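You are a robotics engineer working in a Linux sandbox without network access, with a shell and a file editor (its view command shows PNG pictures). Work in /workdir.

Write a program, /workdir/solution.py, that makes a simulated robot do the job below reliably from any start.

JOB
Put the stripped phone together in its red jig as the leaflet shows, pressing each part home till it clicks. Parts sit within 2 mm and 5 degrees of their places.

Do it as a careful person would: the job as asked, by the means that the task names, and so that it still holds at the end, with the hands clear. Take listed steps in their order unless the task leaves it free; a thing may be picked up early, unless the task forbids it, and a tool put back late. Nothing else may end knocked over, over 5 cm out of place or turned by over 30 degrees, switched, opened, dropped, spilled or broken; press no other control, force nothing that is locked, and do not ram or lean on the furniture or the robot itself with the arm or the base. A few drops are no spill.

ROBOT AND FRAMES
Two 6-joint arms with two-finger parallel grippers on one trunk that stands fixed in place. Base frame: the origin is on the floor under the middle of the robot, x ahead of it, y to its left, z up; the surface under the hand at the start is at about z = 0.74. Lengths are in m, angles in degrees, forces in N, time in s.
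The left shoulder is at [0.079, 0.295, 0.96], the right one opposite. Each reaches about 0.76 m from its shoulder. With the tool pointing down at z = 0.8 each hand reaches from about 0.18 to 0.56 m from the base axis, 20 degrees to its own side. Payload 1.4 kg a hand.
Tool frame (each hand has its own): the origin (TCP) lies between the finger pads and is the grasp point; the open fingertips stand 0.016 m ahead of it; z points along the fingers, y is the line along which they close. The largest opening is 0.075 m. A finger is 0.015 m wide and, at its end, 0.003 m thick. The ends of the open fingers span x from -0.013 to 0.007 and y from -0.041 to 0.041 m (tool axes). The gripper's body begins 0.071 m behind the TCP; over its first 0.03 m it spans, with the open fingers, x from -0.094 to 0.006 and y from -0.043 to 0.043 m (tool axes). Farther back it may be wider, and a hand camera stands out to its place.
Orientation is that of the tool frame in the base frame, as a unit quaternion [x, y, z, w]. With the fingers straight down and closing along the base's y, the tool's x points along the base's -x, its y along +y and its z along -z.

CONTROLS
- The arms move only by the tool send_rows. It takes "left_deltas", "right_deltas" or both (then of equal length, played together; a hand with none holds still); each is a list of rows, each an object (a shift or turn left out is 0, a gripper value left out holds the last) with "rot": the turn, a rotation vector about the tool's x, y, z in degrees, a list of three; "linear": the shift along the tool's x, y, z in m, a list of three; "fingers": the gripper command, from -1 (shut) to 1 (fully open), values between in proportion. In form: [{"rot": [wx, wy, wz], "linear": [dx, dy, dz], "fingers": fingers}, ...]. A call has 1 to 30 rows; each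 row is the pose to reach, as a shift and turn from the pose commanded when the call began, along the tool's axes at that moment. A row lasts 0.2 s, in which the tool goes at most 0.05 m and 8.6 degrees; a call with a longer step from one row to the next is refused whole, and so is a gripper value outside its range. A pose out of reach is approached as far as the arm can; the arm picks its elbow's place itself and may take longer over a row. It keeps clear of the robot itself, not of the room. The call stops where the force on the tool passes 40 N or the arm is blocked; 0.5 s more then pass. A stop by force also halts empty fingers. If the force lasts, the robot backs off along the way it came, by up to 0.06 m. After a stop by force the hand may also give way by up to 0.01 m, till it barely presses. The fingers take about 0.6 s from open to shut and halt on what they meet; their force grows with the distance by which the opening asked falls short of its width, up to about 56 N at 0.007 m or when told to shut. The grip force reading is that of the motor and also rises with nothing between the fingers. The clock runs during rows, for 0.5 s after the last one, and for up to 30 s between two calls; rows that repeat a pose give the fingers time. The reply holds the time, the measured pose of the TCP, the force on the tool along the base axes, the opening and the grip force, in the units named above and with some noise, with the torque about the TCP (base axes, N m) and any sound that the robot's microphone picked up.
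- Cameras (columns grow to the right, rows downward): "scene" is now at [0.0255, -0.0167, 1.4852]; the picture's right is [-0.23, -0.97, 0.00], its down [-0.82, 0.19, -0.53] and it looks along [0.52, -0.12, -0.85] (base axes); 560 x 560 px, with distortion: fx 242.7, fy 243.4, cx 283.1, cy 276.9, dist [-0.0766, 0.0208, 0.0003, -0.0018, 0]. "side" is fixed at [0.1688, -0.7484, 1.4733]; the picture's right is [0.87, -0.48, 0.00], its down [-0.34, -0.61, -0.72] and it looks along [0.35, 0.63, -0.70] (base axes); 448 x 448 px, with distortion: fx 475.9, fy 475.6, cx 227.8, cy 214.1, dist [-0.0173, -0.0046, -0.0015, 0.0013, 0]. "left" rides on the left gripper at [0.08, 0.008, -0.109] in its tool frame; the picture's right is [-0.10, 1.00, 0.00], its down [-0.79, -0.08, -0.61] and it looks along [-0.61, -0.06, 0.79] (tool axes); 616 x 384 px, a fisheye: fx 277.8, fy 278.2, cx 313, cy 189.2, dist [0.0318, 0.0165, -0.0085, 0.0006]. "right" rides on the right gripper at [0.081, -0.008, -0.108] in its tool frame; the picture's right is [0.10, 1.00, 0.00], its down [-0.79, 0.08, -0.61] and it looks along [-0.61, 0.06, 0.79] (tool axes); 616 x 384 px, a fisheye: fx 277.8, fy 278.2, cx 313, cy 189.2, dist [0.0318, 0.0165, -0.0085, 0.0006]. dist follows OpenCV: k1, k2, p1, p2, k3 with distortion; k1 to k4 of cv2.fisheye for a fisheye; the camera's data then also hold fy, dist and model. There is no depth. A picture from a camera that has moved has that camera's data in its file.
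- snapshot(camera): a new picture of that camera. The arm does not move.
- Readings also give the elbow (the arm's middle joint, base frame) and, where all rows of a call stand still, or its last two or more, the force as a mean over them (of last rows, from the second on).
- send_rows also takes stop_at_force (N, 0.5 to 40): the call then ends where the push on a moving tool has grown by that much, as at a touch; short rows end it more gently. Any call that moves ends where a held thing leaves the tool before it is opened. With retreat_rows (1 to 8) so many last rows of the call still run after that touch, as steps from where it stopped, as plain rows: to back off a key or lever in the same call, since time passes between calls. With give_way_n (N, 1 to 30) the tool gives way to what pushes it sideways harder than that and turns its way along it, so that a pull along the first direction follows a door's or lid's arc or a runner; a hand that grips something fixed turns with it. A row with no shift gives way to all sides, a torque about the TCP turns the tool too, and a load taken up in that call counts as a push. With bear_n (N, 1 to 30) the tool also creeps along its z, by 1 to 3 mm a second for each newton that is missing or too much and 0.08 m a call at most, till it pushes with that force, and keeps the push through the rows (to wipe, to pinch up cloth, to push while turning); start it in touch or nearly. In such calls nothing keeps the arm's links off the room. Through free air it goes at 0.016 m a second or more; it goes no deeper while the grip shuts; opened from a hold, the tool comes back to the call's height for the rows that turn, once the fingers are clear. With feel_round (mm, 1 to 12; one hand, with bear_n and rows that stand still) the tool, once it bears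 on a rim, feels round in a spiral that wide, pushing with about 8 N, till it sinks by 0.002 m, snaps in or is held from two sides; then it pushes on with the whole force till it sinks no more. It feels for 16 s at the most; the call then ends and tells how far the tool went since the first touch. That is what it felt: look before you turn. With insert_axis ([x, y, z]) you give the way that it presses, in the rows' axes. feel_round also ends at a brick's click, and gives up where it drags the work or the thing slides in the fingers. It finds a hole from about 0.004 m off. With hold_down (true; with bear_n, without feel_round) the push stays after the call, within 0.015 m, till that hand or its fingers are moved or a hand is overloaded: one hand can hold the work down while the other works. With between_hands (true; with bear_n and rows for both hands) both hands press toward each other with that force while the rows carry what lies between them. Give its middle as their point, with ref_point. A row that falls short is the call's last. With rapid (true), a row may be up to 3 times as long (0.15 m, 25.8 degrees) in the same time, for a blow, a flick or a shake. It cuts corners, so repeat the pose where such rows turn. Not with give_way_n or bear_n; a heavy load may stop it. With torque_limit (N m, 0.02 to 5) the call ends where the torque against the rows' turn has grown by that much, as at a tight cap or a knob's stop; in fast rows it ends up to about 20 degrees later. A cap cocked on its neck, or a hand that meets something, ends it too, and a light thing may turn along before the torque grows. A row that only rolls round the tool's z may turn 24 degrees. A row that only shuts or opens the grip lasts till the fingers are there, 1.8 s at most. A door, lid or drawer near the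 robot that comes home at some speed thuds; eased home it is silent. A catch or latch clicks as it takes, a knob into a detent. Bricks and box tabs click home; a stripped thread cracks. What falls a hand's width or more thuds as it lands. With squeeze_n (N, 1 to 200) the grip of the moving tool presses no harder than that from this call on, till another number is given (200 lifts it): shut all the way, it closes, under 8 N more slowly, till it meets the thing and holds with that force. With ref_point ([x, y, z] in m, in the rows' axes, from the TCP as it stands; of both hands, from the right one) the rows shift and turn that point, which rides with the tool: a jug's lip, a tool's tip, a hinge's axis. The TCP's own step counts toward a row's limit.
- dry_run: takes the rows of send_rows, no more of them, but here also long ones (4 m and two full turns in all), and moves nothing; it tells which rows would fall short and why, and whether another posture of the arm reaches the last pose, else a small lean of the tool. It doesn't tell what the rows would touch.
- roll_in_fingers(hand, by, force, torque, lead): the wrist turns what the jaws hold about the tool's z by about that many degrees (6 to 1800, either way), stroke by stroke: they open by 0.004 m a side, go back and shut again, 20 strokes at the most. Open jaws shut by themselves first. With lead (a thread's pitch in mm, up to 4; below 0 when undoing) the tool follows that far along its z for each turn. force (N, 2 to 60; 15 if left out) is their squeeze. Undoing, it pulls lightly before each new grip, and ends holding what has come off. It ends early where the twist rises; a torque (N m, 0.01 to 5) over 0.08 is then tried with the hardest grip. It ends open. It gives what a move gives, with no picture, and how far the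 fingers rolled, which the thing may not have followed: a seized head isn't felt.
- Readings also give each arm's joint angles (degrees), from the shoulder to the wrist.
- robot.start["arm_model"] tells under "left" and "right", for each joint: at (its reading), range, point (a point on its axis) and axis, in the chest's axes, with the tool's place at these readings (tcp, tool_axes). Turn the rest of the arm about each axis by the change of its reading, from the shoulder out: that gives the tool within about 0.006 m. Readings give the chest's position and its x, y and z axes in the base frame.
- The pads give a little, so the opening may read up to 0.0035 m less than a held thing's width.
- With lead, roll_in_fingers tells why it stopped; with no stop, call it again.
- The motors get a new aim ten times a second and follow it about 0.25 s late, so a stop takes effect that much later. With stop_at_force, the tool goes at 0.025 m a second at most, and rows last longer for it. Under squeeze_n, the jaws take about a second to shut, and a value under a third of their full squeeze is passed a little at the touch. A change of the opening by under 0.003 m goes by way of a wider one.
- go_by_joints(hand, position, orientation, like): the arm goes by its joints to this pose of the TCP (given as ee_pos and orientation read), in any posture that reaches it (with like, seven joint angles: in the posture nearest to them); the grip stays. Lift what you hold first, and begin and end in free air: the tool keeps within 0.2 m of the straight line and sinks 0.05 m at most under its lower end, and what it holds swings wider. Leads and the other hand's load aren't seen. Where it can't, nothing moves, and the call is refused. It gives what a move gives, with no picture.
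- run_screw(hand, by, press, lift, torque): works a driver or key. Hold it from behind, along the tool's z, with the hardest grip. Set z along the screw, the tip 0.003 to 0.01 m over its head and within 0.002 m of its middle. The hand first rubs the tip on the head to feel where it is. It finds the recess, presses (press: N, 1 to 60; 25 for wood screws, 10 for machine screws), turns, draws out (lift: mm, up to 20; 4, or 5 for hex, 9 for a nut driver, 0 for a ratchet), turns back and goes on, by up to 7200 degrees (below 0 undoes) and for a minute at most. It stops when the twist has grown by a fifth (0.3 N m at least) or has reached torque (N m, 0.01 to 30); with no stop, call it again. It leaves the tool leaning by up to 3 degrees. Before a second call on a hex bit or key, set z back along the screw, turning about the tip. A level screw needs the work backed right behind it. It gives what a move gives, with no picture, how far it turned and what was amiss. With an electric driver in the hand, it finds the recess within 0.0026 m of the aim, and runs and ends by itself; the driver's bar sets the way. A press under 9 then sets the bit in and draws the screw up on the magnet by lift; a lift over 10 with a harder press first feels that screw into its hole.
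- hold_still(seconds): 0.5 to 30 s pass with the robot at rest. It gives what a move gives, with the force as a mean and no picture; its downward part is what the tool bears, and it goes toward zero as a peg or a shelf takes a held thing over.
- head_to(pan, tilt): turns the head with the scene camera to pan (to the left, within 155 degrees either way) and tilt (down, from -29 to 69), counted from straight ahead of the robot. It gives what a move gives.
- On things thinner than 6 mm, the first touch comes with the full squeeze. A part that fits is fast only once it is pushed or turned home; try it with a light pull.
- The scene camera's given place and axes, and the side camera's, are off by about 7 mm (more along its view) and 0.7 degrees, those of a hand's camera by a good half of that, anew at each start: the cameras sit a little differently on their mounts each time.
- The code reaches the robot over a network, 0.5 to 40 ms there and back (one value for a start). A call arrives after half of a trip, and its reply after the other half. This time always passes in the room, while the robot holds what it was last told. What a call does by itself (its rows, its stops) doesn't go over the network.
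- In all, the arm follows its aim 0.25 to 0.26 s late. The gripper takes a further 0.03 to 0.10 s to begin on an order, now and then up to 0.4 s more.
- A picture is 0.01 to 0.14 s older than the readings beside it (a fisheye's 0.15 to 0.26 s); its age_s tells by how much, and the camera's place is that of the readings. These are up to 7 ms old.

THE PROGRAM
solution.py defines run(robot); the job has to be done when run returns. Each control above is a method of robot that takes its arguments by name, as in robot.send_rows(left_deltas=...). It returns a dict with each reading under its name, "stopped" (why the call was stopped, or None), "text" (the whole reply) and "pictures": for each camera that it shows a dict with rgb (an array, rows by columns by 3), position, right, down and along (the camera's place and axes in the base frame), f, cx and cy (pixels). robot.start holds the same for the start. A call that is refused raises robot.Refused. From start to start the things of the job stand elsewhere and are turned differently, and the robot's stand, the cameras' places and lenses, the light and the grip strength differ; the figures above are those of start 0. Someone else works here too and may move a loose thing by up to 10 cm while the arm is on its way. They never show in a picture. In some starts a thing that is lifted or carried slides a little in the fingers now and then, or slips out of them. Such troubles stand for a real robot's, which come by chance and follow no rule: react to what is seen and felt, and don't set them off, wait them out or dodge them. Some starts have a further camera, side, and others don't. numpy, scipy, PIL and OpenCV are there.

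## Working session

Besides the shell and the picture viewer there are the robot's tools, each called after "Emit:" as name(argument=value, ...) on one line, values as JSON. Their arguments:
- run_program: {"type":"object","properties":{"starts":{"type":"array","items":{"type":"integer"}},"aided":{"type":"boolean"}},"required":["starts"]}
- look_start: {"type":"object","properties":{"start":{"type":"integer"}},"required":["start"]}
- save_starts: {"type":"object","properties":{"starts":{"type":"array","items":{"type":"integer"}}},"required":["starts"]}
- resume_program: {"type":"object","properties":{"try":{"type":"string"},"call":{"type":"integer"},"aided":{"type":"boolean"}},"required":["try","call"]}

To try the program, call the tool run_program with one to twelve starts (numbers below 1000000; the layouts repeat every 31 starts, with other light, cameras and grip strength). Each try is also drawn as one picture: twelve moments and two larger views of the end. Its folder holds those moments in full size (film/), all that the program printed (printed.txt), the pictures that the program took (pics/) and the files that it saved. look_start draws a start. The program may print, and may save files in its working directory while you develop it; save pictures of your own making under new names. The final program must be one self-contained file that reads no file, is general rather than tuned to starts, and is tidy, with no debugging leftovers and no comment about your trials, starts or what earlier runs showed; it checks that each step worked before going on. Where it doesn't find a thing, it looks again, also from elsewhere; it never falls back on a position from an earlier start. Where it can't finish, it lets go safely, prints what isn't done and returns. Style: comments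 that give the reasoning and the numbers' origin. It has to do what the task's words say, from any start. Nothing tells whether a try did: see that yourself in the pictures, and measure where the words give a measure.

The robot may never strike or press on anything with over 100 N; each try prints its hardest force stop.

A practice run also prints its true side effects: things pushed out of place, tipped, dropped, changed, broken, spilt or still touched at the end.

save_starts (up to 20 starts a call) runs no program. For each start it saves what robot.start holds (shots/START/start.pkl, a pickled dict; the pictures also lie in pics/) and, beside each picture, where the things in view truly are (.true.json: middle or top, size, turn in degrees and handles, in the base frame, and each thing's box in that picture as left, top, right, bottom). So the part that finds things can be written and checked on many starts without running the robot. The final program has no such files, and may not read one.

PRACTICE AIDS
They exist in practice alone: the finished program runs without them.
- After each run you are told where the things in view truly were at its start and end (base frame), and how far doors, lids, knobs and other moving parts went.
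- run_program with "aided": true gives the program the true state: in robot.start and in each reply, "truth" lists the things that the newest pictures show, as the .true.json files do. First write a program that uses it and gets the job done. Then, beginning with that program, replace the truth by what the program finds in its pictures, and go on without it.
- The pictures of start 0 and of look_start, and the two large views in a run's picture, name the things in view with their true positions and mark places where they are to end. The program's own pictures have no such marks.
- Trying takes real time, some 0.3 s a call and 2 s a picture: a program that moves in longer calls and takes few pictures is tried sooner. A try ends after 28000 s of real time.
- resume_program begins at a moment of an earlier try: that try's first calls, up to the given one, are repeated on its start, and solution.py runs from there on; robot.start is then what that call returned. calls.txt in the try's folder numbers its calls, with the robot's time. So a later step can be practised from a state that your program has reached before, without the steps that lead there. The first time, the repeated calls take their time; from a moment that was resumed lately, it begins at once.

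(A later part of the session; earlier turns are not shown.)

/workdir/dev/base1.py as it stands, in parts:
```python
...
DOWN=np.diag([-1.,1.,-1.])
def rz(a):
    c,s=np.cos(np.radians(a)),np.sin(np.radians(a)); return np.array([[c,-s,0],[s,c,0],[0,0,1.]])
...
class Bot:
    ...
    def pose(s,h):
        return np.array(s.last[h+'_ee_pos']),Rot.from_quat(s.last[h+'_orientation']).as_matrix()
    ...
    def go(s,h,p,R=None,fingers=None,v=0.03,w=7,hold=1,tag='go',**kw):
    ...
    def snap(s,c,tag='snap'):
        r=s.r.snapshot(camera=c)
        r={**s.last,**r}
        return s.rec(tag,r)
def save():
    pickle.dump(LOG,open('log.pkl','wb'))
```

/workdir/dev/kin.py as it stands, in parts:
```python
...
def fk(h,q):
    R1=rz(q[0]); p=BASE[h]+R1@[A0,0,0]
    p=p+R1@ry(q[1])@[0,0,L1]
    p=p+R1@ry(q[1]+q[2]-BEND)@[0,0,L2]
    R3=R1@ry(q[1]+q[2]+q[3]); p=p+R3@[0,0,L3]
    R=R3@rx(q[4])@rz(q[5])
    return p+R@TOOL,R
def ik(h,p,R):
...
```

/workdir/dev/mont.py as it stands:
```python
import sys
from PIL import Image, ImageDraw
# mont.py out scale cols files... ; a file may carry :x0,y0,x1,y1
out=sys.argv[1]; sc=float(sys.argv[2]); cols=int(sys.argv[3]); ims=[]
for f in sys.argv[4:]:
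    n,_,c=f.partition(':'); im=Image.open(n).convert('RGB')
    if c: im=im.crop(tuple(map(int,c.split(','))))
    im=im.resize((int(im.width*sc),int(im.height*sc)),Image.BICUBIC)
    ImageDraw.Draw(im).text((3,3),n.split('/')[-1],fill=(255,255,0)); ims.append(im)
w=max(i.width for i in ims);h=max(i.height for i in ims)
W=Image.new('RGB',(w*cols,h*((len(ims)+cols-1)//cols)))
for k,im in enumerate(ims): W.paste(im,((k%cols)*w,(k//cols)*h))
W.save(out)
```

```bash
cd /workdir/runs/005_start0; head -40 printed.txt; ls pics/*.png | tr '\n' ' '; cd pics; python3 /workdir/dev/mont.py /tmp/a.png 1 3 $(ls 0*png | grep -v ^000 | sed -n '1p;3p;5p;6p;12,30p')
```

```text
1 go right t 2.8 p [ 332.4 -250.4  824.4] err [ 2.4 -0.4  4.4] deg [-0.5 -0.8 -0.1] F [0.1, 0.5, 2.3] w 0.0749 0.0  
2 go left t 4.7 p [333.9 300.  825.1] err [3.9 0.  5.1] deg [ 0.5 -0.6  0.1] F [0.9, -0.9, 0.5] w 0.0751 0.1  
3 fing left t 6.3 p [333.8 300.1 825. ] err [3.8 0.1 5. ] deg [ 0.5 -0.6  0.1] F [0.0, -0.7, 0.8] w 0.0751 0.1  
5 fing left t 8.1 p [333.7 300.4 824.9] err [3.7 0.4 4.9] deg [ 0.5 -0.6  0.2] F [-0.3, -0.5, -0.1] w 0.056 0.1  
7 fing left t 9.8 p [333.4 300.4 824.7] err [3.4 0.4 4.7] deg [ 0.5 -0.3  0.2] F [0.4, -0.7, 0.7] w 0.0384 0.1  
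9 fing left t 11.6 p [333.  300.5 824.2] err [3.  0.5 4.2] deg [ 0.5 -0.3  0.2] F [-0.1, 0.6, 1.5] w 0.019 0.0  
11 fing left t 13.2 p [332.3 300.7 822.9] err [2.3 0.7 2.9] deg [ 0.5 -0.3  0.3] F [0.5, -0.2, 1.7] w 0.0096 0.0  
13 fing left t 15.0 p [332.1 300.9 822.7] err [2.1 0.9 2.7] deg [ 0.5 -0.2  0. ] F [-1.4, -1.1, 0.1] w 0.0001 43.1  
15 fing right t 16.6 p [ 331.5 -250.7  823.8] err [ 1.5 -0.7  3.8] deg [-0.3 -0.6 -0.1] F [-0.5, 0.6, 1.7] w 0.0749 0.1  
17 fing right t 18.4 p [ 331.5 -250.2  823.7] err [ 1.5 -0.2  3.7] deg [-0.2 -0.6 -0.1] F [-0.2, 0.3, 1.2] w 0.0559 0.0  
19 fing right t 20.1 p [ 331.1 -250.5  823.5] err [ 1.1 -0.5  3.5] deg [-0.3 -0.6 -0.1] F [-0.1, -0.3, 0.9] w 0.038 0.1  
21 fing right t 21.9 p [ 331.  -250.5  823.4] err [ 1.  -0.5  3.4] deg [-0.3 -0.6 -0.1] F [1.0, 0.3, 1.1] w 0.0189 0.2  
23 fing right t 23.7 p [ 330.9 -250.4  823.2] err [ 0.9 -0.4  3.2] deg [-0.3 -0.5 -0.1] F [-0.7, -0.8, 0.7] w 0.0096 0.0  
25 fing right t 25.5 p [ 330.8 -250.2  823.2] err [ 0.8 -0.2  3.2] deg [-0.3 -0.5 -0.1] F [0.1, 0.2, 1.6] w 0.0 43.4  
27 go right t 27.8 p [361.4 -22.5 862. ] err [ 1.4 -2.5  2. ] deg [ 0.2 -0.3  0. ] F [-3.1, -1.4, 0.4] w 0.026 0.1  
28 go left t 31.2 p [357.3 301.8 895.7] err [-2.7  1.8 -4.3] deg [0.3 0.8 0.5] F [-0.1, 0.1, -1.1] w 0.0754 0.0  
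29 go left t 33.3 p [372.  102.2 902.3] err [2.  2.2 2.3] deg [ 0.5 -0.9  0.5] F [1.5, 0.8, 0.7] w 0.0754 0.1  
31 go left t 34.5 p [367.4  52.3 883.7] err [-2.6  2.3  3.7] deg [-0.2 -0.1  0.1] F [-0.2, 1.5, 1.4] w 0.0754 0.0  
33 go left t 36.1 p [368.1 149.2 893.1] err [-1.9 -0.8 -6.9] deg [0.8 0.5 0.3] F [0.1, -0.5, -1.4] w 0.0754 0.1  
34 go right t 39.4 p [360.1 -20.7 855.7] err [ 0.1 -0.7 -4.3] deg [-0.6  0.6 -0.4] F [2.9, 3.3, -0.4] w 0.026 0.1  
35 go left t 40.1 p [369.1 137.  894.6] err [-0.9 87.  14.6] deg [0.3 0.1 0.3] F [1.4, 0.9, 0.6] w 0.0754 0.0  ['left hand out of reach, approached as far as the arm can: row 1 (row 1: the arm would meet the other arm; short by 0.01 m and 0.0 degrees)']
37 go left t 41.7 p [370.7 248.  899. ] err [ 0.7 -2.  -1. ] deg [ 0.2  0.  -0.1] F [-2.0, -1.1, 0.6] w 0.0754 0.1  
38 go left t 45.5 p [400.8 199.3 863.8] err [ 0.8 -0.7  3.8] deg [-0.8 -0.3 -0.5] F [-3.7, 1.2, 0.1] w 0.0754 0.1  
39 go right t 47.4 p [477.7 -88.3 792.3] err [-0.3  1.7  5.3] deg [ 0.2 -0.7  0. ] F [-2.6, -1.7, 0.5] w 0.0749 0.1  
41 go right t 48.6 p [ 477.2 -139.8  783.7] err [-0.8  0.2 -3.3] deg [-0.6  0.8 -0.2] F [2.9, 2.0, 0.2] w 0.0749 0.1  
43 go right t 50.0 p [479.7 -51.4 790.2] err [ 1.7 -1.4  3.2] deg [ 0.3 -0.5  0.3] F [-0.3, -1.1, -0.6] w 0.0749 0.0  
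45 go right t 52.1 p [ 499.  -108.3  791.5] err [1.  1.7 4.5] deg [ 0.3 -0.7  0.7] F [-7.1, -3.0, 0.0] w 0.0749 0.1  
47 go right t 54.3 p [ 505.5 -139.4  781.5] err [-2.5  0.6 -5.5] deg [-0.5  0.9  0.8] F [0.9, -0.1, -0.9] w 0.0749 0.0  
UNREACHABLE right [ 0.508 -0.1    0.782] [22.12194197 78.98426099 22.08185419 78.93388482 -0.         22.12194197]
49 go right t 55.5 p [ 507.1 -181.5  776.2] err [-0.9 -1.5 -5.8] deg [-0.5  1.   0. ] F [5.6, 1.2, -0.6] w 0.0749 0.1  
51 go right t 57.7 p [ 504.8 -179.5  781.6] err [-3.2  0.5 -5.4] deg [-0.4  0.9  0.7] F [3.5, 1.2, -0.4] w 0.0749 0.1  
53 go right t 59.7 p [ 475.7 -189.6  782. ] err [-2.3  0.4 -5. ] deg [-0.4  0.8  0.7] F [-0.3, -0.2, 0.5] w 0.0749 0.0  
55 go right t 60.9 p [ 478.  -239.4  781.6] err [ 0.   0.6 -5.4] deg [-0.4  1.  -0.1] F [0.9, 0.5, -0.2] w 0.0749 0.0  
57 go right t 64.2 p [ 401.9 -251.2  857. ] err [ 1.9 -1.2 -3. ] deg [-0.1  0.2 -0.8] F [2.1, 0.5, -0.4] w 0.0749 0.1  
58 go left t 65.8 p [464.5 142.7 806.4] err [-0.5 -2.3  6.4] deg [-0.9 -0.7 -0.5] F [-3.4, 1.3, -1.0] w 0.0 39.5  
60 go left t 67.0 p [467.3 141.1 782. ] err [ 2.3 -3.9 12. ] deg [-1.  -0.9 -0.5] F [1.0, -0.1, 0.3] w 0.0 39.7  
61 go left t 67.9 p [466.9 141.2 774.4] err [ 1.9 -3.8  9.4] deg [-0.9 -0.6 -0.5] F [0.1, -0.3, 0.7] w 0.0 39.2  
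62 go left t 68.8 p [466.8 141.  768.2] err [ 1.8 -4.   8.2] deg [-0.8 -0.5 -0.5] F [0.0, 0.5, 0.1] w 0.0 39.6  
63 go left t 69.8 p [466.7 141.  763.5] err [ 1.7 -4.   7.5] deg [-0.8 -0.2 -0.5] F [-1.1, 0.7, 0.6] w 0.0 39.5  
64 go left t 70.7 p [468.7 140.4 761.3] err [ 3.7 -4.6  9.3] deg [-0.9 -0.8 -0.5] F [0.9, -0.2, 1.4] w 0.0 39.6  
pics/000_left.png pics/000_right.png pics/000_scene.png pics/000_side.png pics/005_left.png pics/007_left.png pics/009_left.png pics/012_left.png pics/014_left.png pics/016_left.png pics/018_right.png pics/021_right.png pics/023_right.png pics/025_right.png pics/028_right.png pics/030_right.png pics/035_left.png pics/037_left.png pics/042_left.png pics/047_right.png pics/049_right.png pics/051_right.png pics/054_right.png pics/056_right.png pics/058_right.png pics/061_right.png pics/063_right.png pics/065_right.png pics/069_left.png pics/077_left.png pics/079_left.png pics/082_left.png 
```

View /tmp/a.png

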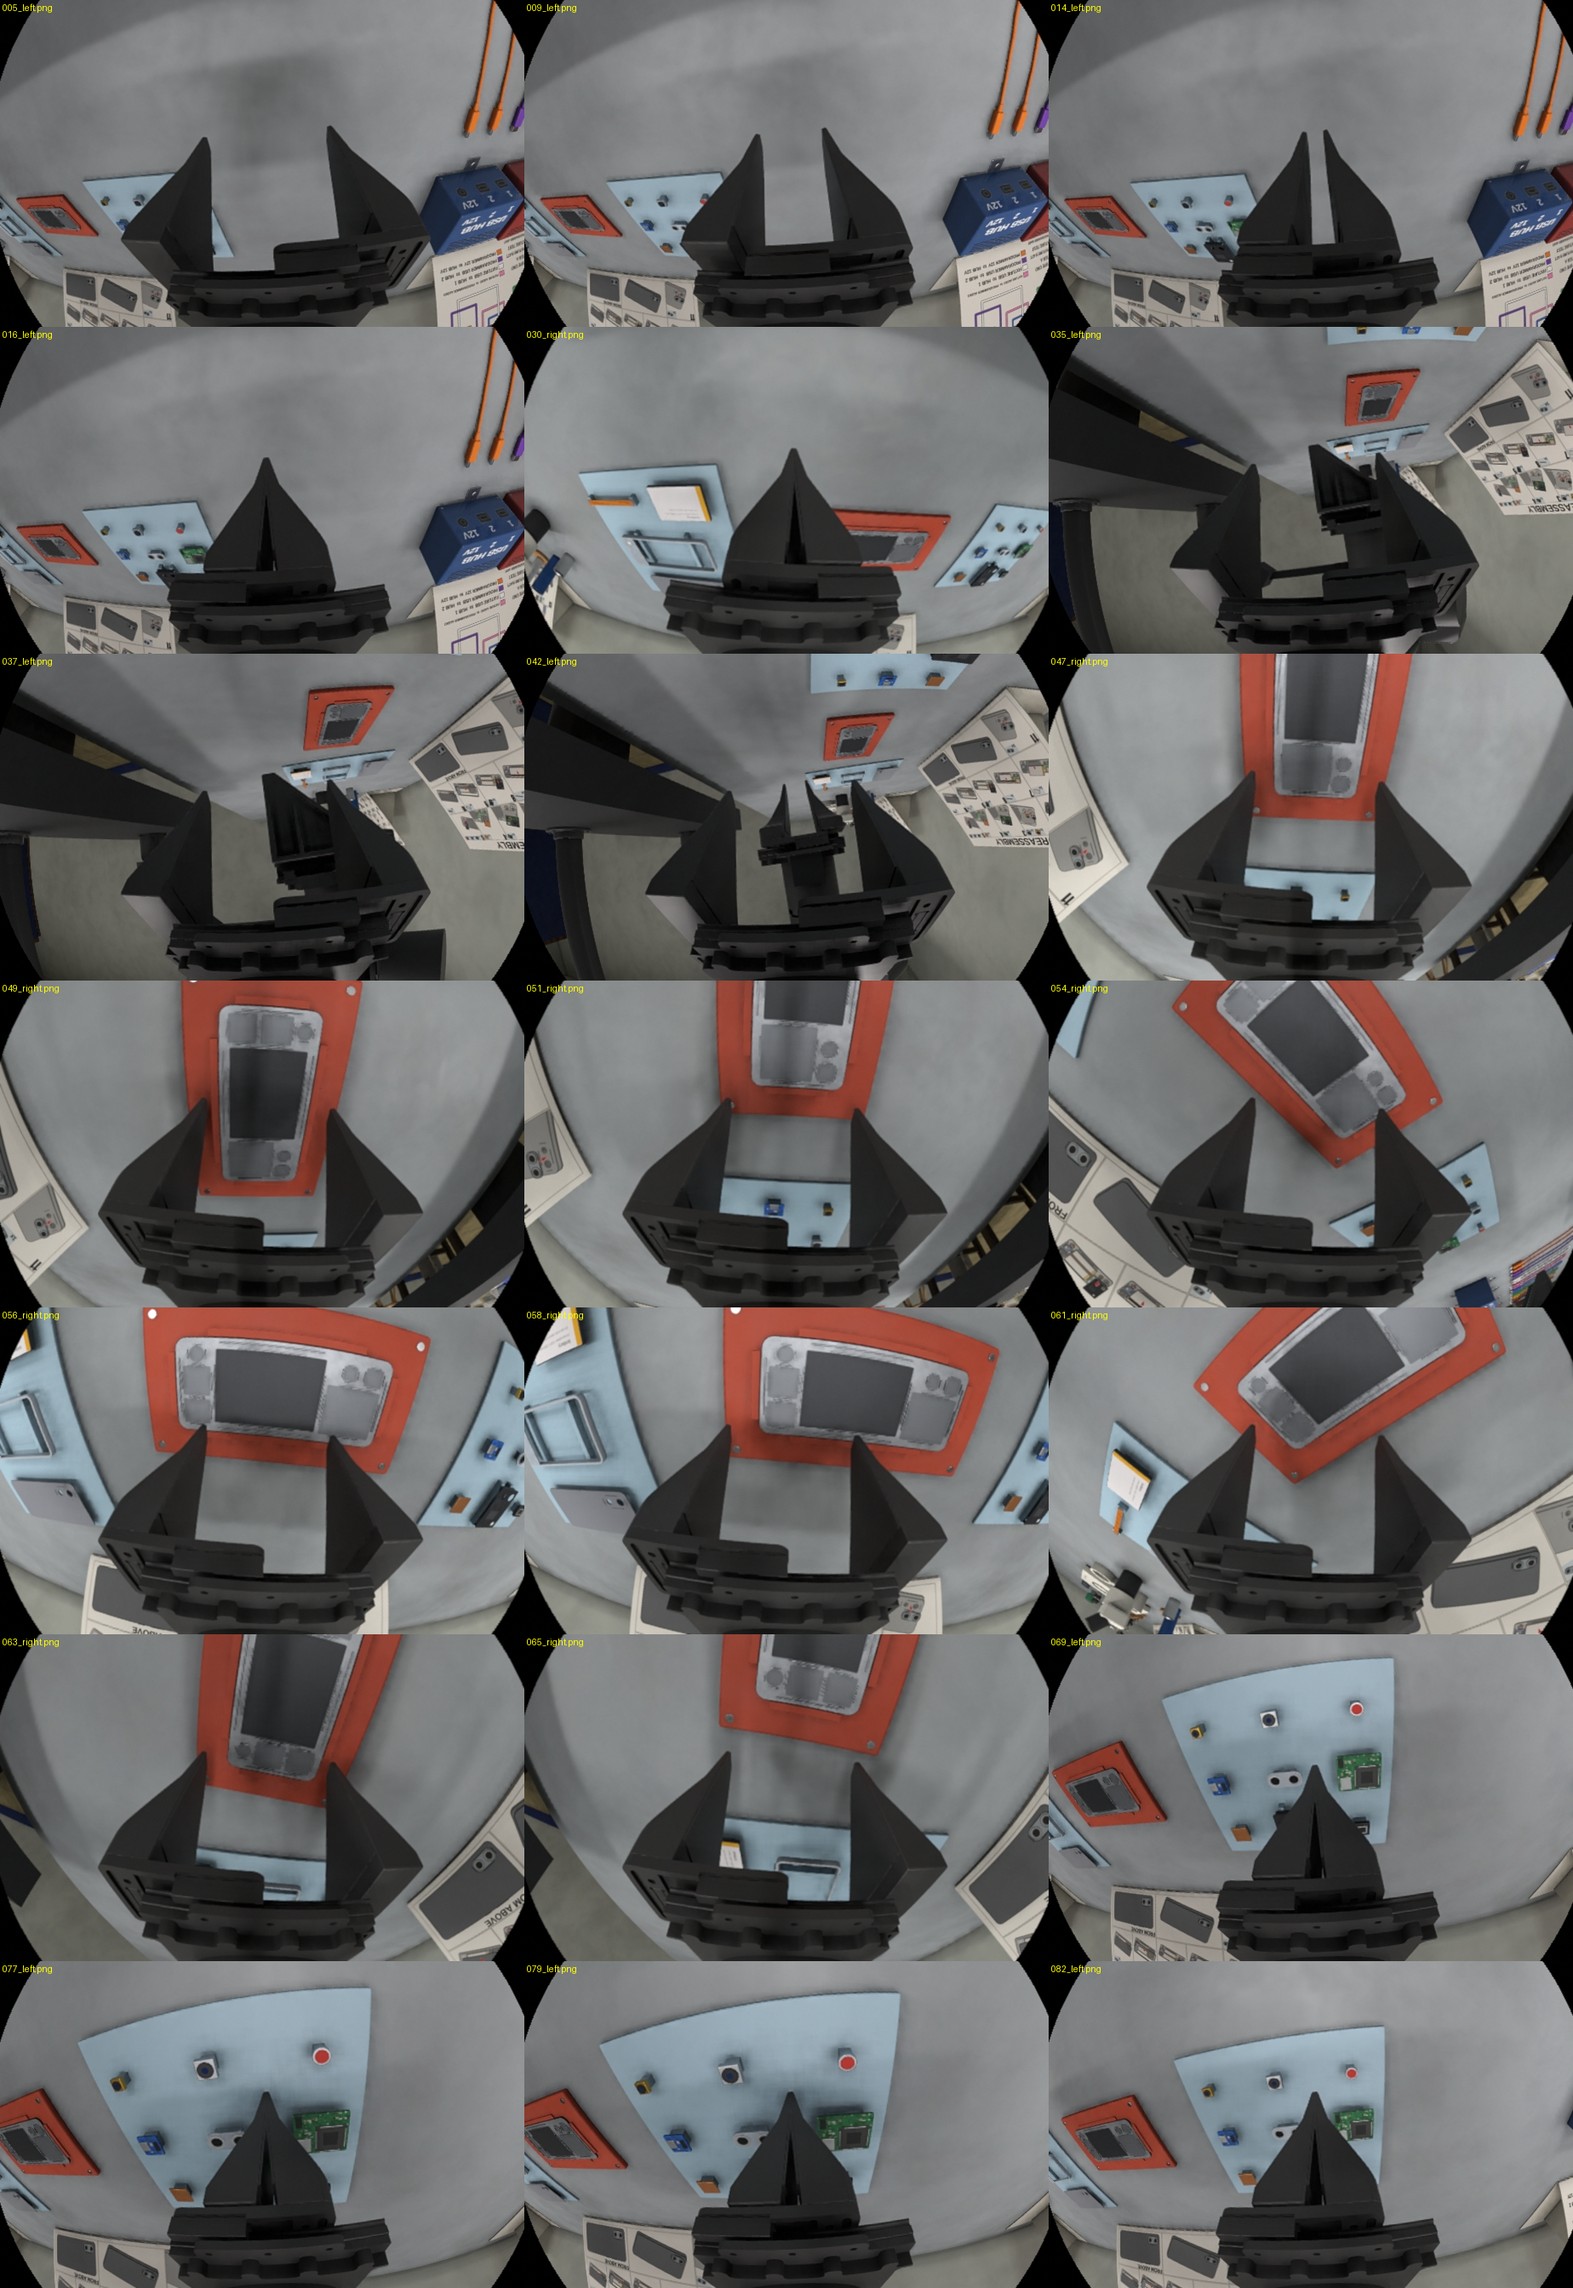

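```bash
cd /workdir; cat >> dev/kin.py <<'E'
def jac(h,q):
    p0,R0=fk(h,q); J=np.zeros((6,6))
    for i in range(6):
        d=np.zeros(6); d[i]=1e-3
        p,R=fk(h,q+d); J[:3,i]=(p-p0)/np.radians(1e-3); J[3:,i]=Rot.from_matrix(R@R0.T).as_rotvec()/np.radians(1e-3)
    return J
E
cat > dev/t2.py <<'E'
import sys;sys.path.insert(0,'dev')
from kin import *
import pickle
np.set_printoptions(precision=2,suppress=True,linewidth=200)
L=pickle.load(open(sys.argv[1],'rb'))
prev={}
for i,(tag,r,c) in enumerate(L):
    if r.get('taken'): continue
    for h in ('left','right'):
        p=np.array(r[h+'_ee_pos']);R=Rot.from_quat(r[h+'_orientation']).as_matrix()
        qc=ik(h,*c[h])
        if h in prev and np.allclose(prev[h],qc): continue
        q=ik(h,p,R); J=jac(h,q); tau=J.T@np.r_[r[h+'_force'],r[h+'_moment']]
        print(i,h[0],'move',qc-prev.get(h,qc),'q-qc',q-qc,'tau',tau)
        prev[h]=qc
E
python3 dev/t2.py runs/005_start0/log.pkl
```

```text
0 l move [0. 0. 0. 0. 0. 0.] q-qc [0. 0. 0. 0. 0. 0.] tau [-0.07  0.13  0.16  0.06  0.01  0.03]
0 r move [0. 0. 0. 0. 0. 0.] q-qc [0. 0. 0. 0. 0. 0.] tau [-0.01  0.05 -0.22 -0.26 -0.02  0.05]
1 r move [-33.81   5.32  39.37 -43.22  -0.43 -33.8 ] q-qc [ 0.15 -0.78 -0.26  0.32  0.58  0.26] tau [ 0.09 -0.56 -0.4   0.1  -0.08  0.06]
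2 l move [ 13.27  10.67  20.48 -30.79   0.44  13.15] q-qc [-0.23 -0.44 -0.9   0.78 -0.46 -0.34] tau [-0.22 -0.24 -0.42 -0.19  0.14 -0.07]
27 r move [ 30.1   21.63 -44.59  22.96   0.    30.1 ] q-qc [-0.35 -0.66  0.61 -0.36  0.04 -0.35] tau [ 0.47  0.13  0.85  0.77 -0.14 -0.09]
28 l move [ -8.34 -10.28  -7.15  17.43   0.    81.66] q-qc [ 0.16  0.54  0.46 -0.15 -0.2  -0.32] tau [0.02 0.31 0.29 0.02 0.07 0.01]
29 l move [-11.77   2.29   2.49 -23.76  41.6  -19.03] q-qc [ 0.06 -0.72  0.2  -0.29 -0.92 -0.16] tau [ 0.57 -0.31 -0.57 -0.29 -0.22  0.07]
31 l move [ -7.7    4.8   -0.41 -10.43  -2.89  -9.34] q-qc [ 0.18 -1.18  0.73  0.25  0.17  0.07] tau [ 0.39 -0.45 -0.13  0.09 -0.03 -0.  ]
33 l move [16.23 -5.88  1.09 18.45  5.13 20.56] q-qc [-0.56  0.41  0.91 -1.32 -0.86 -0.9 ] tau [-0.1   0.42  0.29 -0.01 -0.08 -0.02]
34 r move [  8.06  -0.48   0.83  -0.35   0.   -81.94] q-qc [-0.11  1.02 -0.65  0.43 -0.03  0.29] tau [ 0.15 -0.29 -1.22 -1.06 -0.01 -0.1 ]
35 l move [-16.23   5.88  -1.09 -18.45  -5.13 -20.56] q-qc [13.77 -5.56  2.1  14.81  4.29 16.93] tau [ 0.53 -0.24 -0.51 -0.25 -0.21  0.04]
36 l move [13.77 -5.56  2.1  14.81  4.29 16.93] q-qc [0. 0. 0. 0. 0. 0.] tau [ 0.53 -0.24 -0.51 -0.25 -0.21  0.04]
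37 l move [20.75  3.44 -5.93 22.82  1.6  29.24] q-qc [-0.47  0.1   0.03 -0.49 -0.14 -0.53] tau [-0.44 -0.07  0.51  0.45  0.09 -0.08]
38 l move [ -21.31   17.21  -19.44   -4.44  -44.61 -114.04] q-qc [ 0.17 -0.54 -0.11  0.13  0.69  0.63] tau [-0.    0.3   1.19  0.9   0.02  0.09]
39 r move [-15.92  17.29 -14.51  -2.78   0.   -15.92] q-qc [ 0.25 -1.15  0.93 -0.53  0.17  0.25] tau [-0.22  0.3   0.84  0.76  0.07  0.17]
41 r move [-5.27 -6.21 11.89 -5.68  0.   -5.27] q-qc [ 0.14  1.25 -1.44  1.2   0.22  0.3 ] tau [ 0.37 -0.67 -1.16 -0.8  -0.1  -0.13]
43 r move [  9.11  13.5  -26.12  12.62   0.     9.11] q-qc [-0.22 -1.02  1.22 -0.78  0.01 -0.54] tau [-0.37  0.42  0.37  0.19  0.08 -0.01]
45 r move [-9.88  3.34 -6.61  3.27  0.   35.12] q-qc [ 0.19 -1.17  1.16 -0.8   0.04 -0.5 ] tau [ 0.07  1.25  1.99  1.81 -0.04  0.1 ]
47 r move [-7.22 -0.6   1.2  -0.6   0.   37.78] q-qc [ 0.26  1.42 -1.39  0.98  0.15 -0.54] tau [-0.17  0.28 -0.02 -0.22  0.1  -0.02]
49 r move [-4.31 -4.15  9.34 -5.19  0.   -4.31] q-qc [-0.07  1.74 -1.89  1.27  0.2  -0.07] tau [-0.13 -0.75 -1.49 -1.36  0.02  0.05]
51 r move [-3.2  -6.41 11.32 -4.91  0.   41.8 ] q-qc [ 0.23  0.86 -0.32  0.4   0.2  -0.46] tau [ 0.14 -0.45 -1.03 -0.86 -0.08  0.12]
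53 r move [ -1.6  -13.89  26.2  -12.31   0.    38.4 ] q-qc [ 0.19  0.89 -0.39  0.35  0.23 -0.49] tau [-0.04 -0.15  0.    0.07 -0.03 -0.02]
55 r move [-6.72 -0.95  1.75 -0.79  0.   -6.72] q-qc [ 0.21  1.37 -1.16  0.76  0.33  0.27] tau [ 0.14 -0.05 -0.26 -0.19 -0.06  0.05]
57 r move [  5.22 -13.88   5.14   8.74   0.   -79.78] q-qc [-0.27  0.8  -0.47 -0.08  0.08  0.54] tau [ 0.06 -0.13 -0.67 -0.57 -0.03  0.03]
58 l move [ -4.45  22.37 -24.71   2.34   0.    -4.45] q-qc [-0.1  -1.47  1.12 -0.6   0.64  0.36] tau [-0.01  0.94  1.31  0.8   0.01  0.06]
60 l move [ 0.    2.69  2.08 -4.77  0.    0.  ] q-qc [-0.16 -1.57 -0.04  0.41  0.68  0.3 ] tau [ 0.12 -0.26 -0.34 -0.19 -0.02 -0.  ]
61 l move [ 0.    0.5   0.25 -0.75  0.    0.  ] q-qc [-0.16 -1.06 -0.34  0.56  0.68  0.29] tau [-0.14 -0.3  -0.17  0.01  0.05  0.02]
62 l move [ 0.    0.52  0.22 -0.74  0.    0.  ] q-qc [-0.21 -0.82 -0.5   0.62  0.61  0.24] tau [ 0.18  0.03  0.07  0.08 -0.03  0.04]
63 l move [ 0.    0.42  0.16 -0.58  0.    0.  ] q-qc [-0.19 -0.55 -0.81  0.88  0.68  0.27] tau [ 0.08  0.07  0.38  0.4  -0.02  0.06]
64 l move [ 0.    0.43  0.14 -0.57  0.    0.  ] q-qc [-0.2  -0.88 -0.71  0.53  0.61  0.25] tau [ 0.06 -0.75 -0.56 -0.15  0.03 -0.01]
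65 l move [ 0.    0.44  0.13 -0.57  0.    0.  ] q-qc [-0.19 -1.36 -0.52  0.82  0.61  0.26] tau [ 0.12 -1.61 -1.08 -0.17  0.03 -0.04]
67 l move [-1.26 -6.12 12.15 -6.03  0.   -1.26] q-qc [ 0.53 -1.21 -1.78 -2.98 -0.31  0.77] tau [ 0.76 -2.65 -2.81 -1.35 -0.22  0.03]
69 l move [ 0.   -7.32 -4.36 11.68  0.    0.  ] q-qc [-0.01  0.57  0.42 -0.29 -0.23  0.56] tau [-0.31  0.54  0.39  0.04  0.05  0.03]
```

```bash
cd /workdir; cat dev/kin.py > /tmp/k.py; sed -n '/^import pickle, time/,$p' dev/base1.py >> /tmp/k.py; cp /tmp/k.py dev/base1.py; cat dev/base1.py - > solution.py <<'E'
def run(robot):
    b=Bot(robot)
    try:
        b.go('left',[0.465,0.145,0.80],DOWN,fingers=-1)
        b.go('left',[0.465,0.145,0.755]); b.snap('left')
        b.go('left',[0.465,0.145,0.755],hold=15,bear_n=15); b.snap('left')
        b.go('left',[0.405,0.145,0.755],v=0.005,hold=5,bear_n=15); b.snap('left')
        b.cmd['left']=b.pose('left')
        b.go('left',b.cmd['left'][0]+[0,0,0.08]); b.snap('left')
        b.go('left',[0.35,0.3,0.9])
        c=np.array([0.478,-0.14,0.752])
        p=c+[0,0.03,0.06]
        b.go('right',p,rz(90)@DOWN,fingers=0.0)
        p=c+[0,0.03,0.035]
        b.go('right',p); b.snap('right')
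        k=0
        for ax,st,n in [(2,-1,6),(2,1,16),(2,-1,10),(0,1,6),(0,-1,12),(1,1,6),(1,-1,12)]:
            for i in range(n):
                p=p.copy(); p[ax]+=st*0.001
                b.go('right',p,hold=2,tag=f'ax{ax}{st:+d}')
                k+=1
                if k%2==0: b.snap('right')
        for i in range(3):
            b.go('right',p,hold=25,tag='wait')
        b.snap('right')
    finally:
        save()
E
```

```text
(no output)
```

Emit:
run_program(starts=[0], aided=true)

```text
start 0: the program ran to its end; ended at 115 s after 119 calls; force stops 0; side effects: none; picture: runs/006_start0/film.png
truly, at the start (base frame, m): main camera middle [0.437, 0.115, 0.755], turned -92.0 degrees; macro camera middle [0.435, 0.053, 0.755], turned -92.0 degrees; green main board middle [0.493, 0.175, 0.755], turned -92.0 degrees; copper shield middle [0.553, 0.049, 0.754], turned -92.0 degrees; blue charging board middle [0.489, 0.051, 0.754], turned -92.0 degrees; black loudspeaker middle [0.557, 0.173, 0.755], turned -92.0 degrees; white phone battery middle [0.424, -0.37, 0.755], turned -83.0 degrees; orange flex strip middle [0.436, -0.475, 0.754], turned -83.0 degrees; black board cover middle [0.553, 0.111, 0.756], turned -92.0 degrees; silver inner frame middle [0.517, -0.411, 0.756], turned -83.0 degrees; grey back panel middle [0.612, -0.4, 0.754], turned -83.0 degrees; twin lens bezel middle [0.491, 0.113, 0.754], turned -92.0 degrees; small parts rest middle [0.499, 0.113, 0.746], turned -92.0 degrees; bare chassis middle [0.478, -0.14, 0.75], turned -90.0 degrees; orange plug middle [0.379, 0.523, 0.745], turned -90.0 degrees
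truly, at the end (base frame, m): main camera middle [0.437, 0.115, 0.755], turned -92.0 degrees; macro camera middle [0.435, 0.053, 0.755], turned -92.0 degrees; green main board middle [0.493, 0.175, 0.755], turned -92.0 degrees; copper shield middle [0.553, 0.049, 0.754], turned -92.0 degrees; vibration motor middle [0.439, 0.177, 0.755], turned -92.0 degrees; blue charging board middle [0.489, 0.051, 0.754], turned -92.0 degrees; black loudspeaker middle [0.557, 0.173, 0.755], turned -92.0 degrees; white phone battery middle [0.424, -0.37, 0.755], turned -83.0 degrees; orange flex strip middle [0.436, -0.475, 0.754], turned -83.0 degrees; black board cover middle [0.553, 0.111, 0.756], turned -92.0 degrees; silver inner frame middle [0.517, -0.411, 0.756], turned -83.0 degrees; grey back panel middle [0.612, -0.4, 0.754], turned -83.0 degrees; twin lens bezel middle [0.491, 0.113, 0.754], turned -92.0 degrees; bare chassis middle [0.478, -0.14, 0.75], turned -90.0 degrees; small parts rest middle [0.499, 0.113, 0.746], turned -92.0 degrees; orange plug middle [0.379, 0.523, 0.745], turned -90.0 degrees
1] w 0.0381 0.1  
90 ax1+1 right t 79.4 p [ 469.7 -111.5  781.3] err [-2.3 -3.5 -5.7] deg [-0.6  0.9  0. ] F [-0.4, -0.9, -0.9] w 0.0381 0.1  
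92 ax1+1 right t 80.6 p [ 469.4 -109.8  781.8] err [-2.6 -2.8 -5.2] deg [-0.5  0.8  0.2] F [-0.6, -0.2, -0.5] w 0.0381 0.1  
93 ax1+1 right t 81.7 p [ 469.4 -109.7  781.9] err [-2.6 -3.7 -5.1] deg [-0.5  0.8  0.2] F [-1.3, -0.8, -0.6] w 0.0381 0.0  
95 ax1+1 right t 82.9 p [ 470.7 -108.3  783.1] err [-1.3 -3.3 -3.9] deg [-0.3  0.5  0.2] F [-1.2, -0.6, 0.5] w 0.0381 0.1  
96 ax1+1 right t 84.0 p [ 470.7 -108.2  783.2] err [-1.3 -4.2 -3.8] deg [-0.3  0.5  0.2] F [-1.3, -1.2, -1.1] w 0.0381 0.0  
98 ax1-1 right t 85.2 p [ 470.8 -108.1  783.3] err [-1.2 -3.1 -3.7] deg [-0.3  0.5  0.2] F [-1.2, -0.9, -1.1] w 0.0381 0.1  
99 ax1-1 right t 86.3 p [ 471.2 -108.1  783.3] err [-0.8 -2.1 -3.7] deg [-0.2  0.4  0.2] F [0.1, 0.0, 0.0] w 0.0381 0.0  
101 ax1-1 right t 87.5 p [ 471.4 -108.   783.5] err [-0.6 -1.  -3.5] deg [-0.2  0.4  0.2] F [2.0, 0.9, 0.1] w 0.0381 0.1  
102 ax1-1 right t 88.7 p [ 470.5 -108.9  782.9] err [-1.5 -0.9 -4.1] deg [-0.4  0.6  0.1] F [0.6, 1.1, -0.9] w 0.0381 0.1  
104 ax1-1 right t 89.8 p [ 470.8 -109.6  782.9] err [-1.2 -0.6 -4.1] deg [-0.4  0.6  0. ] F [1.8, 1.6, -0.1] w 0.0381 0.1  
105 ax1-1 right t 91.0 p [ 470.2 -110.8  782.2] err [-1.8 -0.8 -4.8] deg [-0.5  0.6 -0.2] F [2.1, 1.4, -0.7] w 0.0381 0.1  
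107 ax1-1 right t 92.2 p [ 469.3 -111.8  781.2] err [-2.7 -0.8 -5.8] deg [-0.6  0.9 -0.2] F [2.8, 1.1, -0.4] w 0.0381 0.1  
108 ax1-1 right t 93.3 p [ 468.6 -112.3  780.7] err [-3.4 -0.3 -6.3] deg [-0.6  0.9 -0.2] F [3.1, 1.3, -0.5] w 0.0381 0.1  
110 ax1-1 right t 94.5 p [ 468.4 -113.3  780.9] err [-3.6 -0.3 -6.1] deg [-0.6  0.9 -0.2] F [1.3, 2.0, -0.1] w 0.0381 0.1  
111 ax1-1 right t 95.6 p [ 468.7 -113.6  781.4] err [-3.3  0.4 -5.6] deg [-0.5  0.8 -0.2] F [2.3, 2.0, -0.1] w 0.0381 0.0  
113 ax1-1 right t 96.8 p [ 469.2 -114.9  781.5] err [-2.8  0.1 -5.5] deg [-0.5  0.8 -0.2] F [2.4, 1.6, -0.7] w 0.0381 0.0  
114 ax1-1 right t 97.9 p [ 469.2 -115.2  781.3] err [-2.8  0.8 -5.7] deg [-0.5  0.8 -0.2] F [2.3, 2.0, -0.7] w 0.0381 0.1  
116 wait right t 103.7 p [ 469.  -115.4  781.2] err [-3.   0.6 -5.8] deg [-0.5  0.8 -0.2] F [2.9, 1.6, -0.9] w 0.0381 0.1  
117 wait right t 109.4 p [ 469.  -115.7  781.3] err [-3.   0.3 -5.7] deg [-0.5  0.8 -0.2] F [2.2, 1.4, -0.7] w 0.0381 0.2  
118 wait right t 115.2 p [ 469.1 -115.9  781.5] err [-2.9  0.1 -5.5] deg [-0.5  0.8 -0.2] F [2.2, 1.4, -1.1] w 0.0381 0.0
```

```bash
cd /workdir; cut -c1-330 runs/006_start0/printed.txt | sed 's/ w 0.0[0-9]* [0-9.]*//' | cut -c1-260
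```

```text
1 go left t 2.4 p [468.1 148.4 804.9] err [3.1 3.4 4.9] deg [ 0.1 -0.6 -0.2] F [-3.1, 1.3, 0.1]  
2 go left t 3.5 p [470.6 147.4 762.9] err [5.6 2.4 7.9] deg [ 0.  -0.8 -0.2] F [-0.1, 0.5, 0.4]  
4 go left t 7.3 p [470.2 147.3 758.4] err [5.2 2.3 3.4] deg [ 0.  -0.7 -0.2] F [-2.8, 2.1, 13.3]  
6 go left t 11.3 p [464.4 146.4 759.3] err [59.4  1.4  4.3] deg [ -1.3 -11.2   0.3] F [4.6, 3.3, 16.2]  
8 go left t 12.7 p [419.1 149.8 787.7] err [-45.3   3.4 -51.6] deg [ 2.4 12.4 -0.7] F [0.4, 0.4, -0.6]  
10 go left t 14.8 p [324.6 296.4 879.9] err [-25.4  -3.6 -20.1] deg [ 2.  11.1 -0.4] F [1.9, -0.8, -0.3]  
11 go right t 18.2 p [ 474.6 -109.4  816.9] err [-3.4  0.6  4.9] deg [-0.2  0.  -0.2] F [-2.6, -1.5, 0.4]  
12 go right t 19.1 p [ 479.9 -106.8  795.4] err [1.9 3.2 8.4] deg [ 0.4 -0.9 -0.2] F [0.3, -0.3, 1.3]  
14 ax2-1 right t 20.3 p [ 478.8 -107.1  793.1] err [0.8 2.9 7.1] deg [ 0.2 -0.6 -0.2] F [-0.3, -0.2, 1.0]  
15 ax2-1 right t 21.4 p [ 478.7 -107.3  791.6] err [0.7 2.7 6.6] deg [ 0.3 -0.6 -0.2] F [-0.8, -0.4, 0.7]  
17 ax2-1 right t 22.6 p [ 478.4 -107.4  790.8] err [0.4 2.6 6.8] deg [ 0.3 -0.6 -0.2] F [0.3, 0.3, 0.1]  
18 ax2-1 right t 23.8 p [ 478.3 -107.8  789.6] err [0.3 2.2 6.6] deg [ 0.2 -0.5 -0.2] F [-1.0, 0.1, 0.8]  
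20 ax2-1 right t 24.9 p [ 477.8 -108.2  788.1] err [-0.2  1.8  6.1] deg [ 0.1 -0.4 -0.2] F [-1.1, -1.0, 0.2]  
21 ax2-1 right t 26.1 p [ 479.1 -107.6  787.7] err [1.1 2.4 6.7] deg [ 0.3 -0.6 -0.2] F [0.0, -0.7, 0.4]  
23 ax2+1 right t 27.2 p [ 478.9 -107.7  787.6] err [0.9 2.3 5.6] deg [ 0.2 -0.6 -0.2] F [-1.0, -1.1, 1.4]  
24 ax2+1 right t 28.4 p [ 478.9 -107.8  787.7] err [0.9 2.2 4.7] deg [ 0.2 -0.6 -0.2] F [-1.1, -0.8, -0.1]  
26 ax2+1 right t 29.6 p [ 478.8 -107.7  787.7] err [0.8 2.3 3.7] deg [ 0.2 -0.6 -0.2] F [0.1, 0.4, 0.7]  
27 ax2+1 right t 30.7 p [ 478.6 -107.9  787.7] err [0.6 2.1 2.7] deg [ 0.2 -0.5 -0.2] F [-0.2, 0.0, 1.4]  
29 ax2+1 right t 31.9 p [ 478.6 -108.1  787.8] err [0.6 1.9 1.8] deg [ 0.2 -0.5 -0.2] F [-1.0, 0.0, 0.5]  
30 ax2+1 right t 33.0 p [ 478.6 -108.2  788.1] err [0.6 1.8 1.1] deg [ 0.2 -0.5 -0.2] F [-1.1, 0.0, 0.8]  
32 ax2+1 right t 34.2 p [ 478.6 -108.2  788.1] err [0.6 1.8 0.1] deg [ 0.2 -0.5 -0.2] F [0.7, -0.7, -0.4]  
33 ax2+1 right t 35.3 p [ 478.5 -108.4  788.3] err [ 0.5  1.6 -0.7] deg [ 0.2 -0.4 -0.2] F [-0.6, 0.0, 0.6]  
35 ax2+1 right t 36.5 p [ 477.7 -108.7  788.6] err [-0.3  1.3 -1.4] deg [ 0.2 -0.3 -0.2] F [-0.7, 0.4, -0.5]  
36 ax2+1 right t 37.6 p [ 477.4 -108.8  788.7] err [-0.6  1.2 -2.3] deg [-0.  -0.2 -0.2] F [0.4, 0.2, 0.8]  
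38 ax2+1 right t 38.8 p [ 476.8 -109.4  788.8] err [-1.2  0.6 -3.2] deg [-0.  -0.2 -0.2] F [-0.6, -1.3, -0.3]  
39 ax2+1 right t 39.9 p [ 476.4 -109.7  789. ] err [-1.6  0.3 -4. ] deg [-0.2  0.  -0.2] F [0.7, 0.5, 0.2]  
41 ax2+1 right t 41.1 p [ 476.  -110.1  789.6] err [-2.  -0.1 -4.4] deg [-0.2  0.2 -0.3] F [-1.5, -0.8, -0.6]  
42 ax2+1 right t 42.3 p [ 476.8 -109.5  791.3] err [-1.2  0.5 -3.7] deg [-0.1  0.1 -0.3] F [-0.4, 0.0, -0.3]  
44 ax2+1 right t 43.5 p [ 477.1 -109.6  791.4] err [-0.9  0.4 -4.6] deg [-0.2  0.  -0.2] F [1.6, 0.4, -0.8]  
45 ax2+1 right t 44.6 p [ 477.  -109.7  791.5] err [-1.   0.3 -5.5] deg [-0.1  0.1 -0.2] F [0.8, 0.4, 0.5]  
47 ax2-1 right t 45.8 p [ 477.1 -109.9  791.5] err [-0.9  0.1 -4.5] deg [-0.1  0.1 -0.2] F [-0.1, 1.0, -0.5]  
48 ax2-1 right t 46.9 p [ 477.3 -109.7  791.5] err [-0.7  0.3 -3.5] deg [-0.2  0.  -0.2] F [1.8, 0.7, -0.3]  
50 ax2-1 right t 48.1 p [ 477.3 -109.7  791.5] err [-0.7  0.3 -2.5] deg [-0.2  0.  -0.2] F [0.7, 1.1, 0.2]  
51 ax2-1 right t 49.2 p [ 477.5 -109.7  791.3] err [-0.5  0.3 -1.7] deg [-0.2  0.  -0.2] F [1.1, 0.6, -0.3]  
53 ax2-1 right t 50.4 p [ 477.4 -109.5  791.3] err [-0.6  0.5 -0.7] deg [-0.2  0.  -0.2] F [1.2, 0.9, 0.2]  
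54 ax2-1 right t 51.6 p [ 477.5 -109.   791.3] err [-0.5  1.   0.3] deg [-0.2  0.  -0.2] F [1.9, 0.6, -0.1]  
56 ax2-1 right t 52.7 p [ 477.5 -108.8  791.1] err [-0.5  1.2  1.1] deg [-0.  -0.2 -0.2] F [1.7, 0.4, 0.5]  
57 ax2-1 right t 53.9 p [ 477.8 -108.5  791. ] err [-0.2  1.5  2. ] deg [-0.  -0.2 -0.2] F [1.8, 0.5, -0.4]  
59 ax2-1 right t 55.0 p [ 478.2 -109.   789.9] err [0.2 1.  1.9] deg [ 0.1 -0.2 -0.2] F [1.0, 0.3, 0.2]  
60 ax2-1 right t 56.2 p [ 478.2 -109.3  789.7] err [0.2 0.7 2.7] deg [ 0.1 -0.2 -0.2] F [-0.3, -0.6, 0.1]  
62 ax0+1 right t 57.4 p [ 478.2 -109.1  789.7] err [-0.8  0.9  2.7] deg [ 0.1 -0.2 -0.2] F [0.6, -0.5, 0.8]  
63 ax0+1 right t 58.5 p [ 478.  -109.2  789.6] err [-2.   0.8  2.6] deg [-0.  -0.2 -0.2] F [-2.2, -0.4, 0.3]  
65 ax0+1 right t 59.7 p [ 478.4 -109.3  789.8] err [-2.6  0.7  2.8] deg [ 0.1 -0.2 -0.2] F [-2.8, -1.1, 0.7]  
66 ax0+1 right t 60.8 p [ 480.9 -108.4  790.5] err [-1.1  1.6  3.5] deg [ 0.2 -0.6 -0.2] F [-2.9, -1.4, -0.4]  
68 ax0+1 right t 62.0 p [ 481.5 -108.2  790.2] err [-1.5  1.8  3.2] deg [ 0.3 -0.6 -0.2] F [-2.8, -1.8, 0.4]  
69 ax0+1 right t 63.1 p [ 483.3 -107.6  790.7] err [-0.7  2.4  3.7] deg [ 0.3 -0.6 -0.2] F [-2.8, -1.4, -0.6]  
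71 ax0-1 right t 64.3 p [ 483.6 -107.4  790.6] err [0.6 2.6 3.6] deg [ 0.3 -0.6 -0.2] F [-1.2, 0.3, -0.6]  
72 ax0-1 right t 65.5 p [ 481.7 -108.5  788.5] err [-0.3  1.5  1.5] deg [ 0.1 -0.4 -0.2] F [1.1, 1.2, 0.9]  
74 ax0-1 right t 66.7 p [ 480.5 -108.8  787.9] err [-0.5  1.2  0.9] deg [-0.  -0.2 -0.2] F [1.7, 0.3, 0.6]  
75 ax0-1 right t 67.8 p [ 479.3 -109.   787. ] err [-0.7  1.   0. ] deg [-0.2  0.  -0.2] F [1.7, 1.3, -0.3]  
77 ax0-1 right t 69.0 p [ 477.  -110.1  784.5] err [-2.  -0.1 -2.5] deg [-0.3  0.3 -0.2] F [2.6, 0.3, -0.1]  
78 ax0-1 right t 70.1 p [ 476.9 -110.1  784.5] err [-1.1 -0.1 -2.5] deg [-0.3  0.3 -0.2] F [1.2, 1.5, -0.1]  
80 ax0-1 right t 71.3 p [ 475.2 -110.9  782.2] err [-1.8 -0.9 -4.8] deg [-0.4  0.6 -0.2] F [2.3, 1.0, 0.0]  
81 ax0-1 right t 72.4 p [ 472.9 -111.3  781.5] err [-3.1 -1.3 -5.5] deg [-0.5  0.8 -0.2] F [0.2, 0.8, -1.4]  
83 ax0-1 right t 73.6 p [ 472.4 -111.2  781.3] err [-2.6 -1.2 -5.7] deg [-0.5  0.6 -0.1] F [2.1, 0.2, -0.6]  
84 ax0-1 right t 74.7 p [ 472.3 -111.   781.5] err [-1.7 -1.  -5.5] deg [-0.5  0.6  0. ] F [2.2, 1.6, -0.7]  
86 ax0-1 right t 75.9 p [ 470.8 -111.8  781.8] err [-2.2 -1.8 -5.2] deg [-0.5  0.8  0. ] F [2.3, 1.1, -0.5]  
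87 ax0-1 right t 77.1 p [ 470.  -111.9  781.2] err [-2.  -1.9 -5.8] deg [-0.5  0.8  0. ] F [2.8, 2.6, -0.4]  
89 ax1+1 right t 78.2 p [ 469.8 -111.6  781.3] err [-2.2 -2.6 -5.7] deg [-0.5  0.8  0. ] F [1.9, 1.0, -1.1]  
90 ax1+1 right t 79.4 p [ 469.7 -111.5  781.3] err [-2.3 -3.5 -5.7] deg [-0.6  0.9  0. ] F [-0.4, -0.9, -0.9]  
92 ax1+1 right t 80.6 p [ 469.4 -109.8  781.8] err [-2.6 -2.8 -5.2] deg [-0.5  0.8  0.2] F [-0.6, -0.2, -0.5]  
93 ax1+1 right t 81.7 p [ 469.4 -109.7  781.9] err [-2.6 -3.7 -5.1] deg [-0.5  0.8  0.2] F [-1.3, -0.8, -0.6]  
95 ax1+1 right t 82.9 p [ 470.7 -108.3  783.1] err [-1.3 -3.3 -3.9] deg [-0.3  0.5  0.2] F [-1.2, -0.6, 0.5]  
96 ax1+1 right t 84.0 p [ 470.7 -108.2  783.2] err [-1.3 -4.2 -3.8] deg [-0.3  0.5  0.2] F [-1.3, -1.2, -1.1]  
98 ax1-1 right t 85.2 p [ 470.8 -108.1  783.3] err [-1.2 -3.1 -3.7] deg [-0.3  0.5  0.2] F [-1.2, -0.9, -1.1]  
99 ax1-1 right t 86.3 p [ 471.2 -108.1  783.3] err [-0.8 -2.1 -3.7] deg [-0.2  0.4  0.2] F [0.1, 0.0, 0.0]  
101 ax1-1 right t 87.5 p [ 471.4 -108.   783.5] err [-0.6 -1.  -3.5] deg [-0.2  0.4  0.2] F [2.0, 0.9, 0.1]  
102 ax1-1 right t 88.7 p [ 470.5 -108.9  782.9] err [-1.5 -0.9 -4.1] deg [-0.4  0.6  0.1] F [0.6, 1.1, -0.9]  
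104 ax1-1 right t 89.8 p [ 470.8 -109.6  782.9] err [-1.2 -0.6 -4.1] deg [-0.4  0.6  0. ] F [1.8, 1.6, -0.1]  
105 ax1-1 right t 91.0 p [ 470.2 -110.8  782.2] err [-1.8 -0.8 -4.8] deg [-0.5  0.6 -0.2] F [2.1, 1.4, -0.7]  
107 ax1-1 right t 92.2 p [ 469.3 -111.8  781.2] err [-2.7 -0.8 -5.8] deg [-0.6  0.9 -0.2] F [2.8, 1.1, -0.4]  
108 ax1-1 right t 93.3 p [ 468.6 -112.3  780.7] err [-3.4 -0.3 -6.3] deg [-0.6  0.9 -0.2] F [3.1, 1.3, -0.5]  
110 ax1-1 right t 94.5 p [ 468.4 -113.3  780.9] err [-3.6 -0.3 -6.1] deg [-0.6  0.9 -0.2] F [1.3, 2.0, -0.1]  
111 ax1-1 right t 95.6 p [ 468.7 -113.6  781.4] err [-3.3  0.4 -5.6] deg [-0.5  0.8 -0.2] F [2.3, 2.0, -0.1]  
113 ax1-1 right t 96.8 p [ 469.2 -114.9  781.5] err [-2.8  0.1 -5.5] deg [-0.5  0.8 -0.2] F [2.4, 1.6, -0.7]  
114 ax1-1 right t 97.9 p [ 469.2 -115.2  781.3] err [-2.8  0.8 -5.7] deg [-0.5  0.8 -0.2] F [2.3, 2.0, -0.7]  
116 wait right t 103.7 p [ 469.  -115.4  781.2] err [-3.   0.6 -5.8] deg [-0.5  0.8 -0.2] F [2.9, 1.6, -0.9]  
117 wait right t 109.4 p [ 469.  -115.7  781.3] err [-3.   0.3 -5.7] deg [-0.5  0.8 -0.2] F [2.2, 1.4, -0.7]  
118 wait right t 115.2 p [ 469.1 -115.9  781.5] err [-2.9  0.1 -5.5] deg [-0.5  0.8 -0.2] F [2.2, 1.4, -1.1]  
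```

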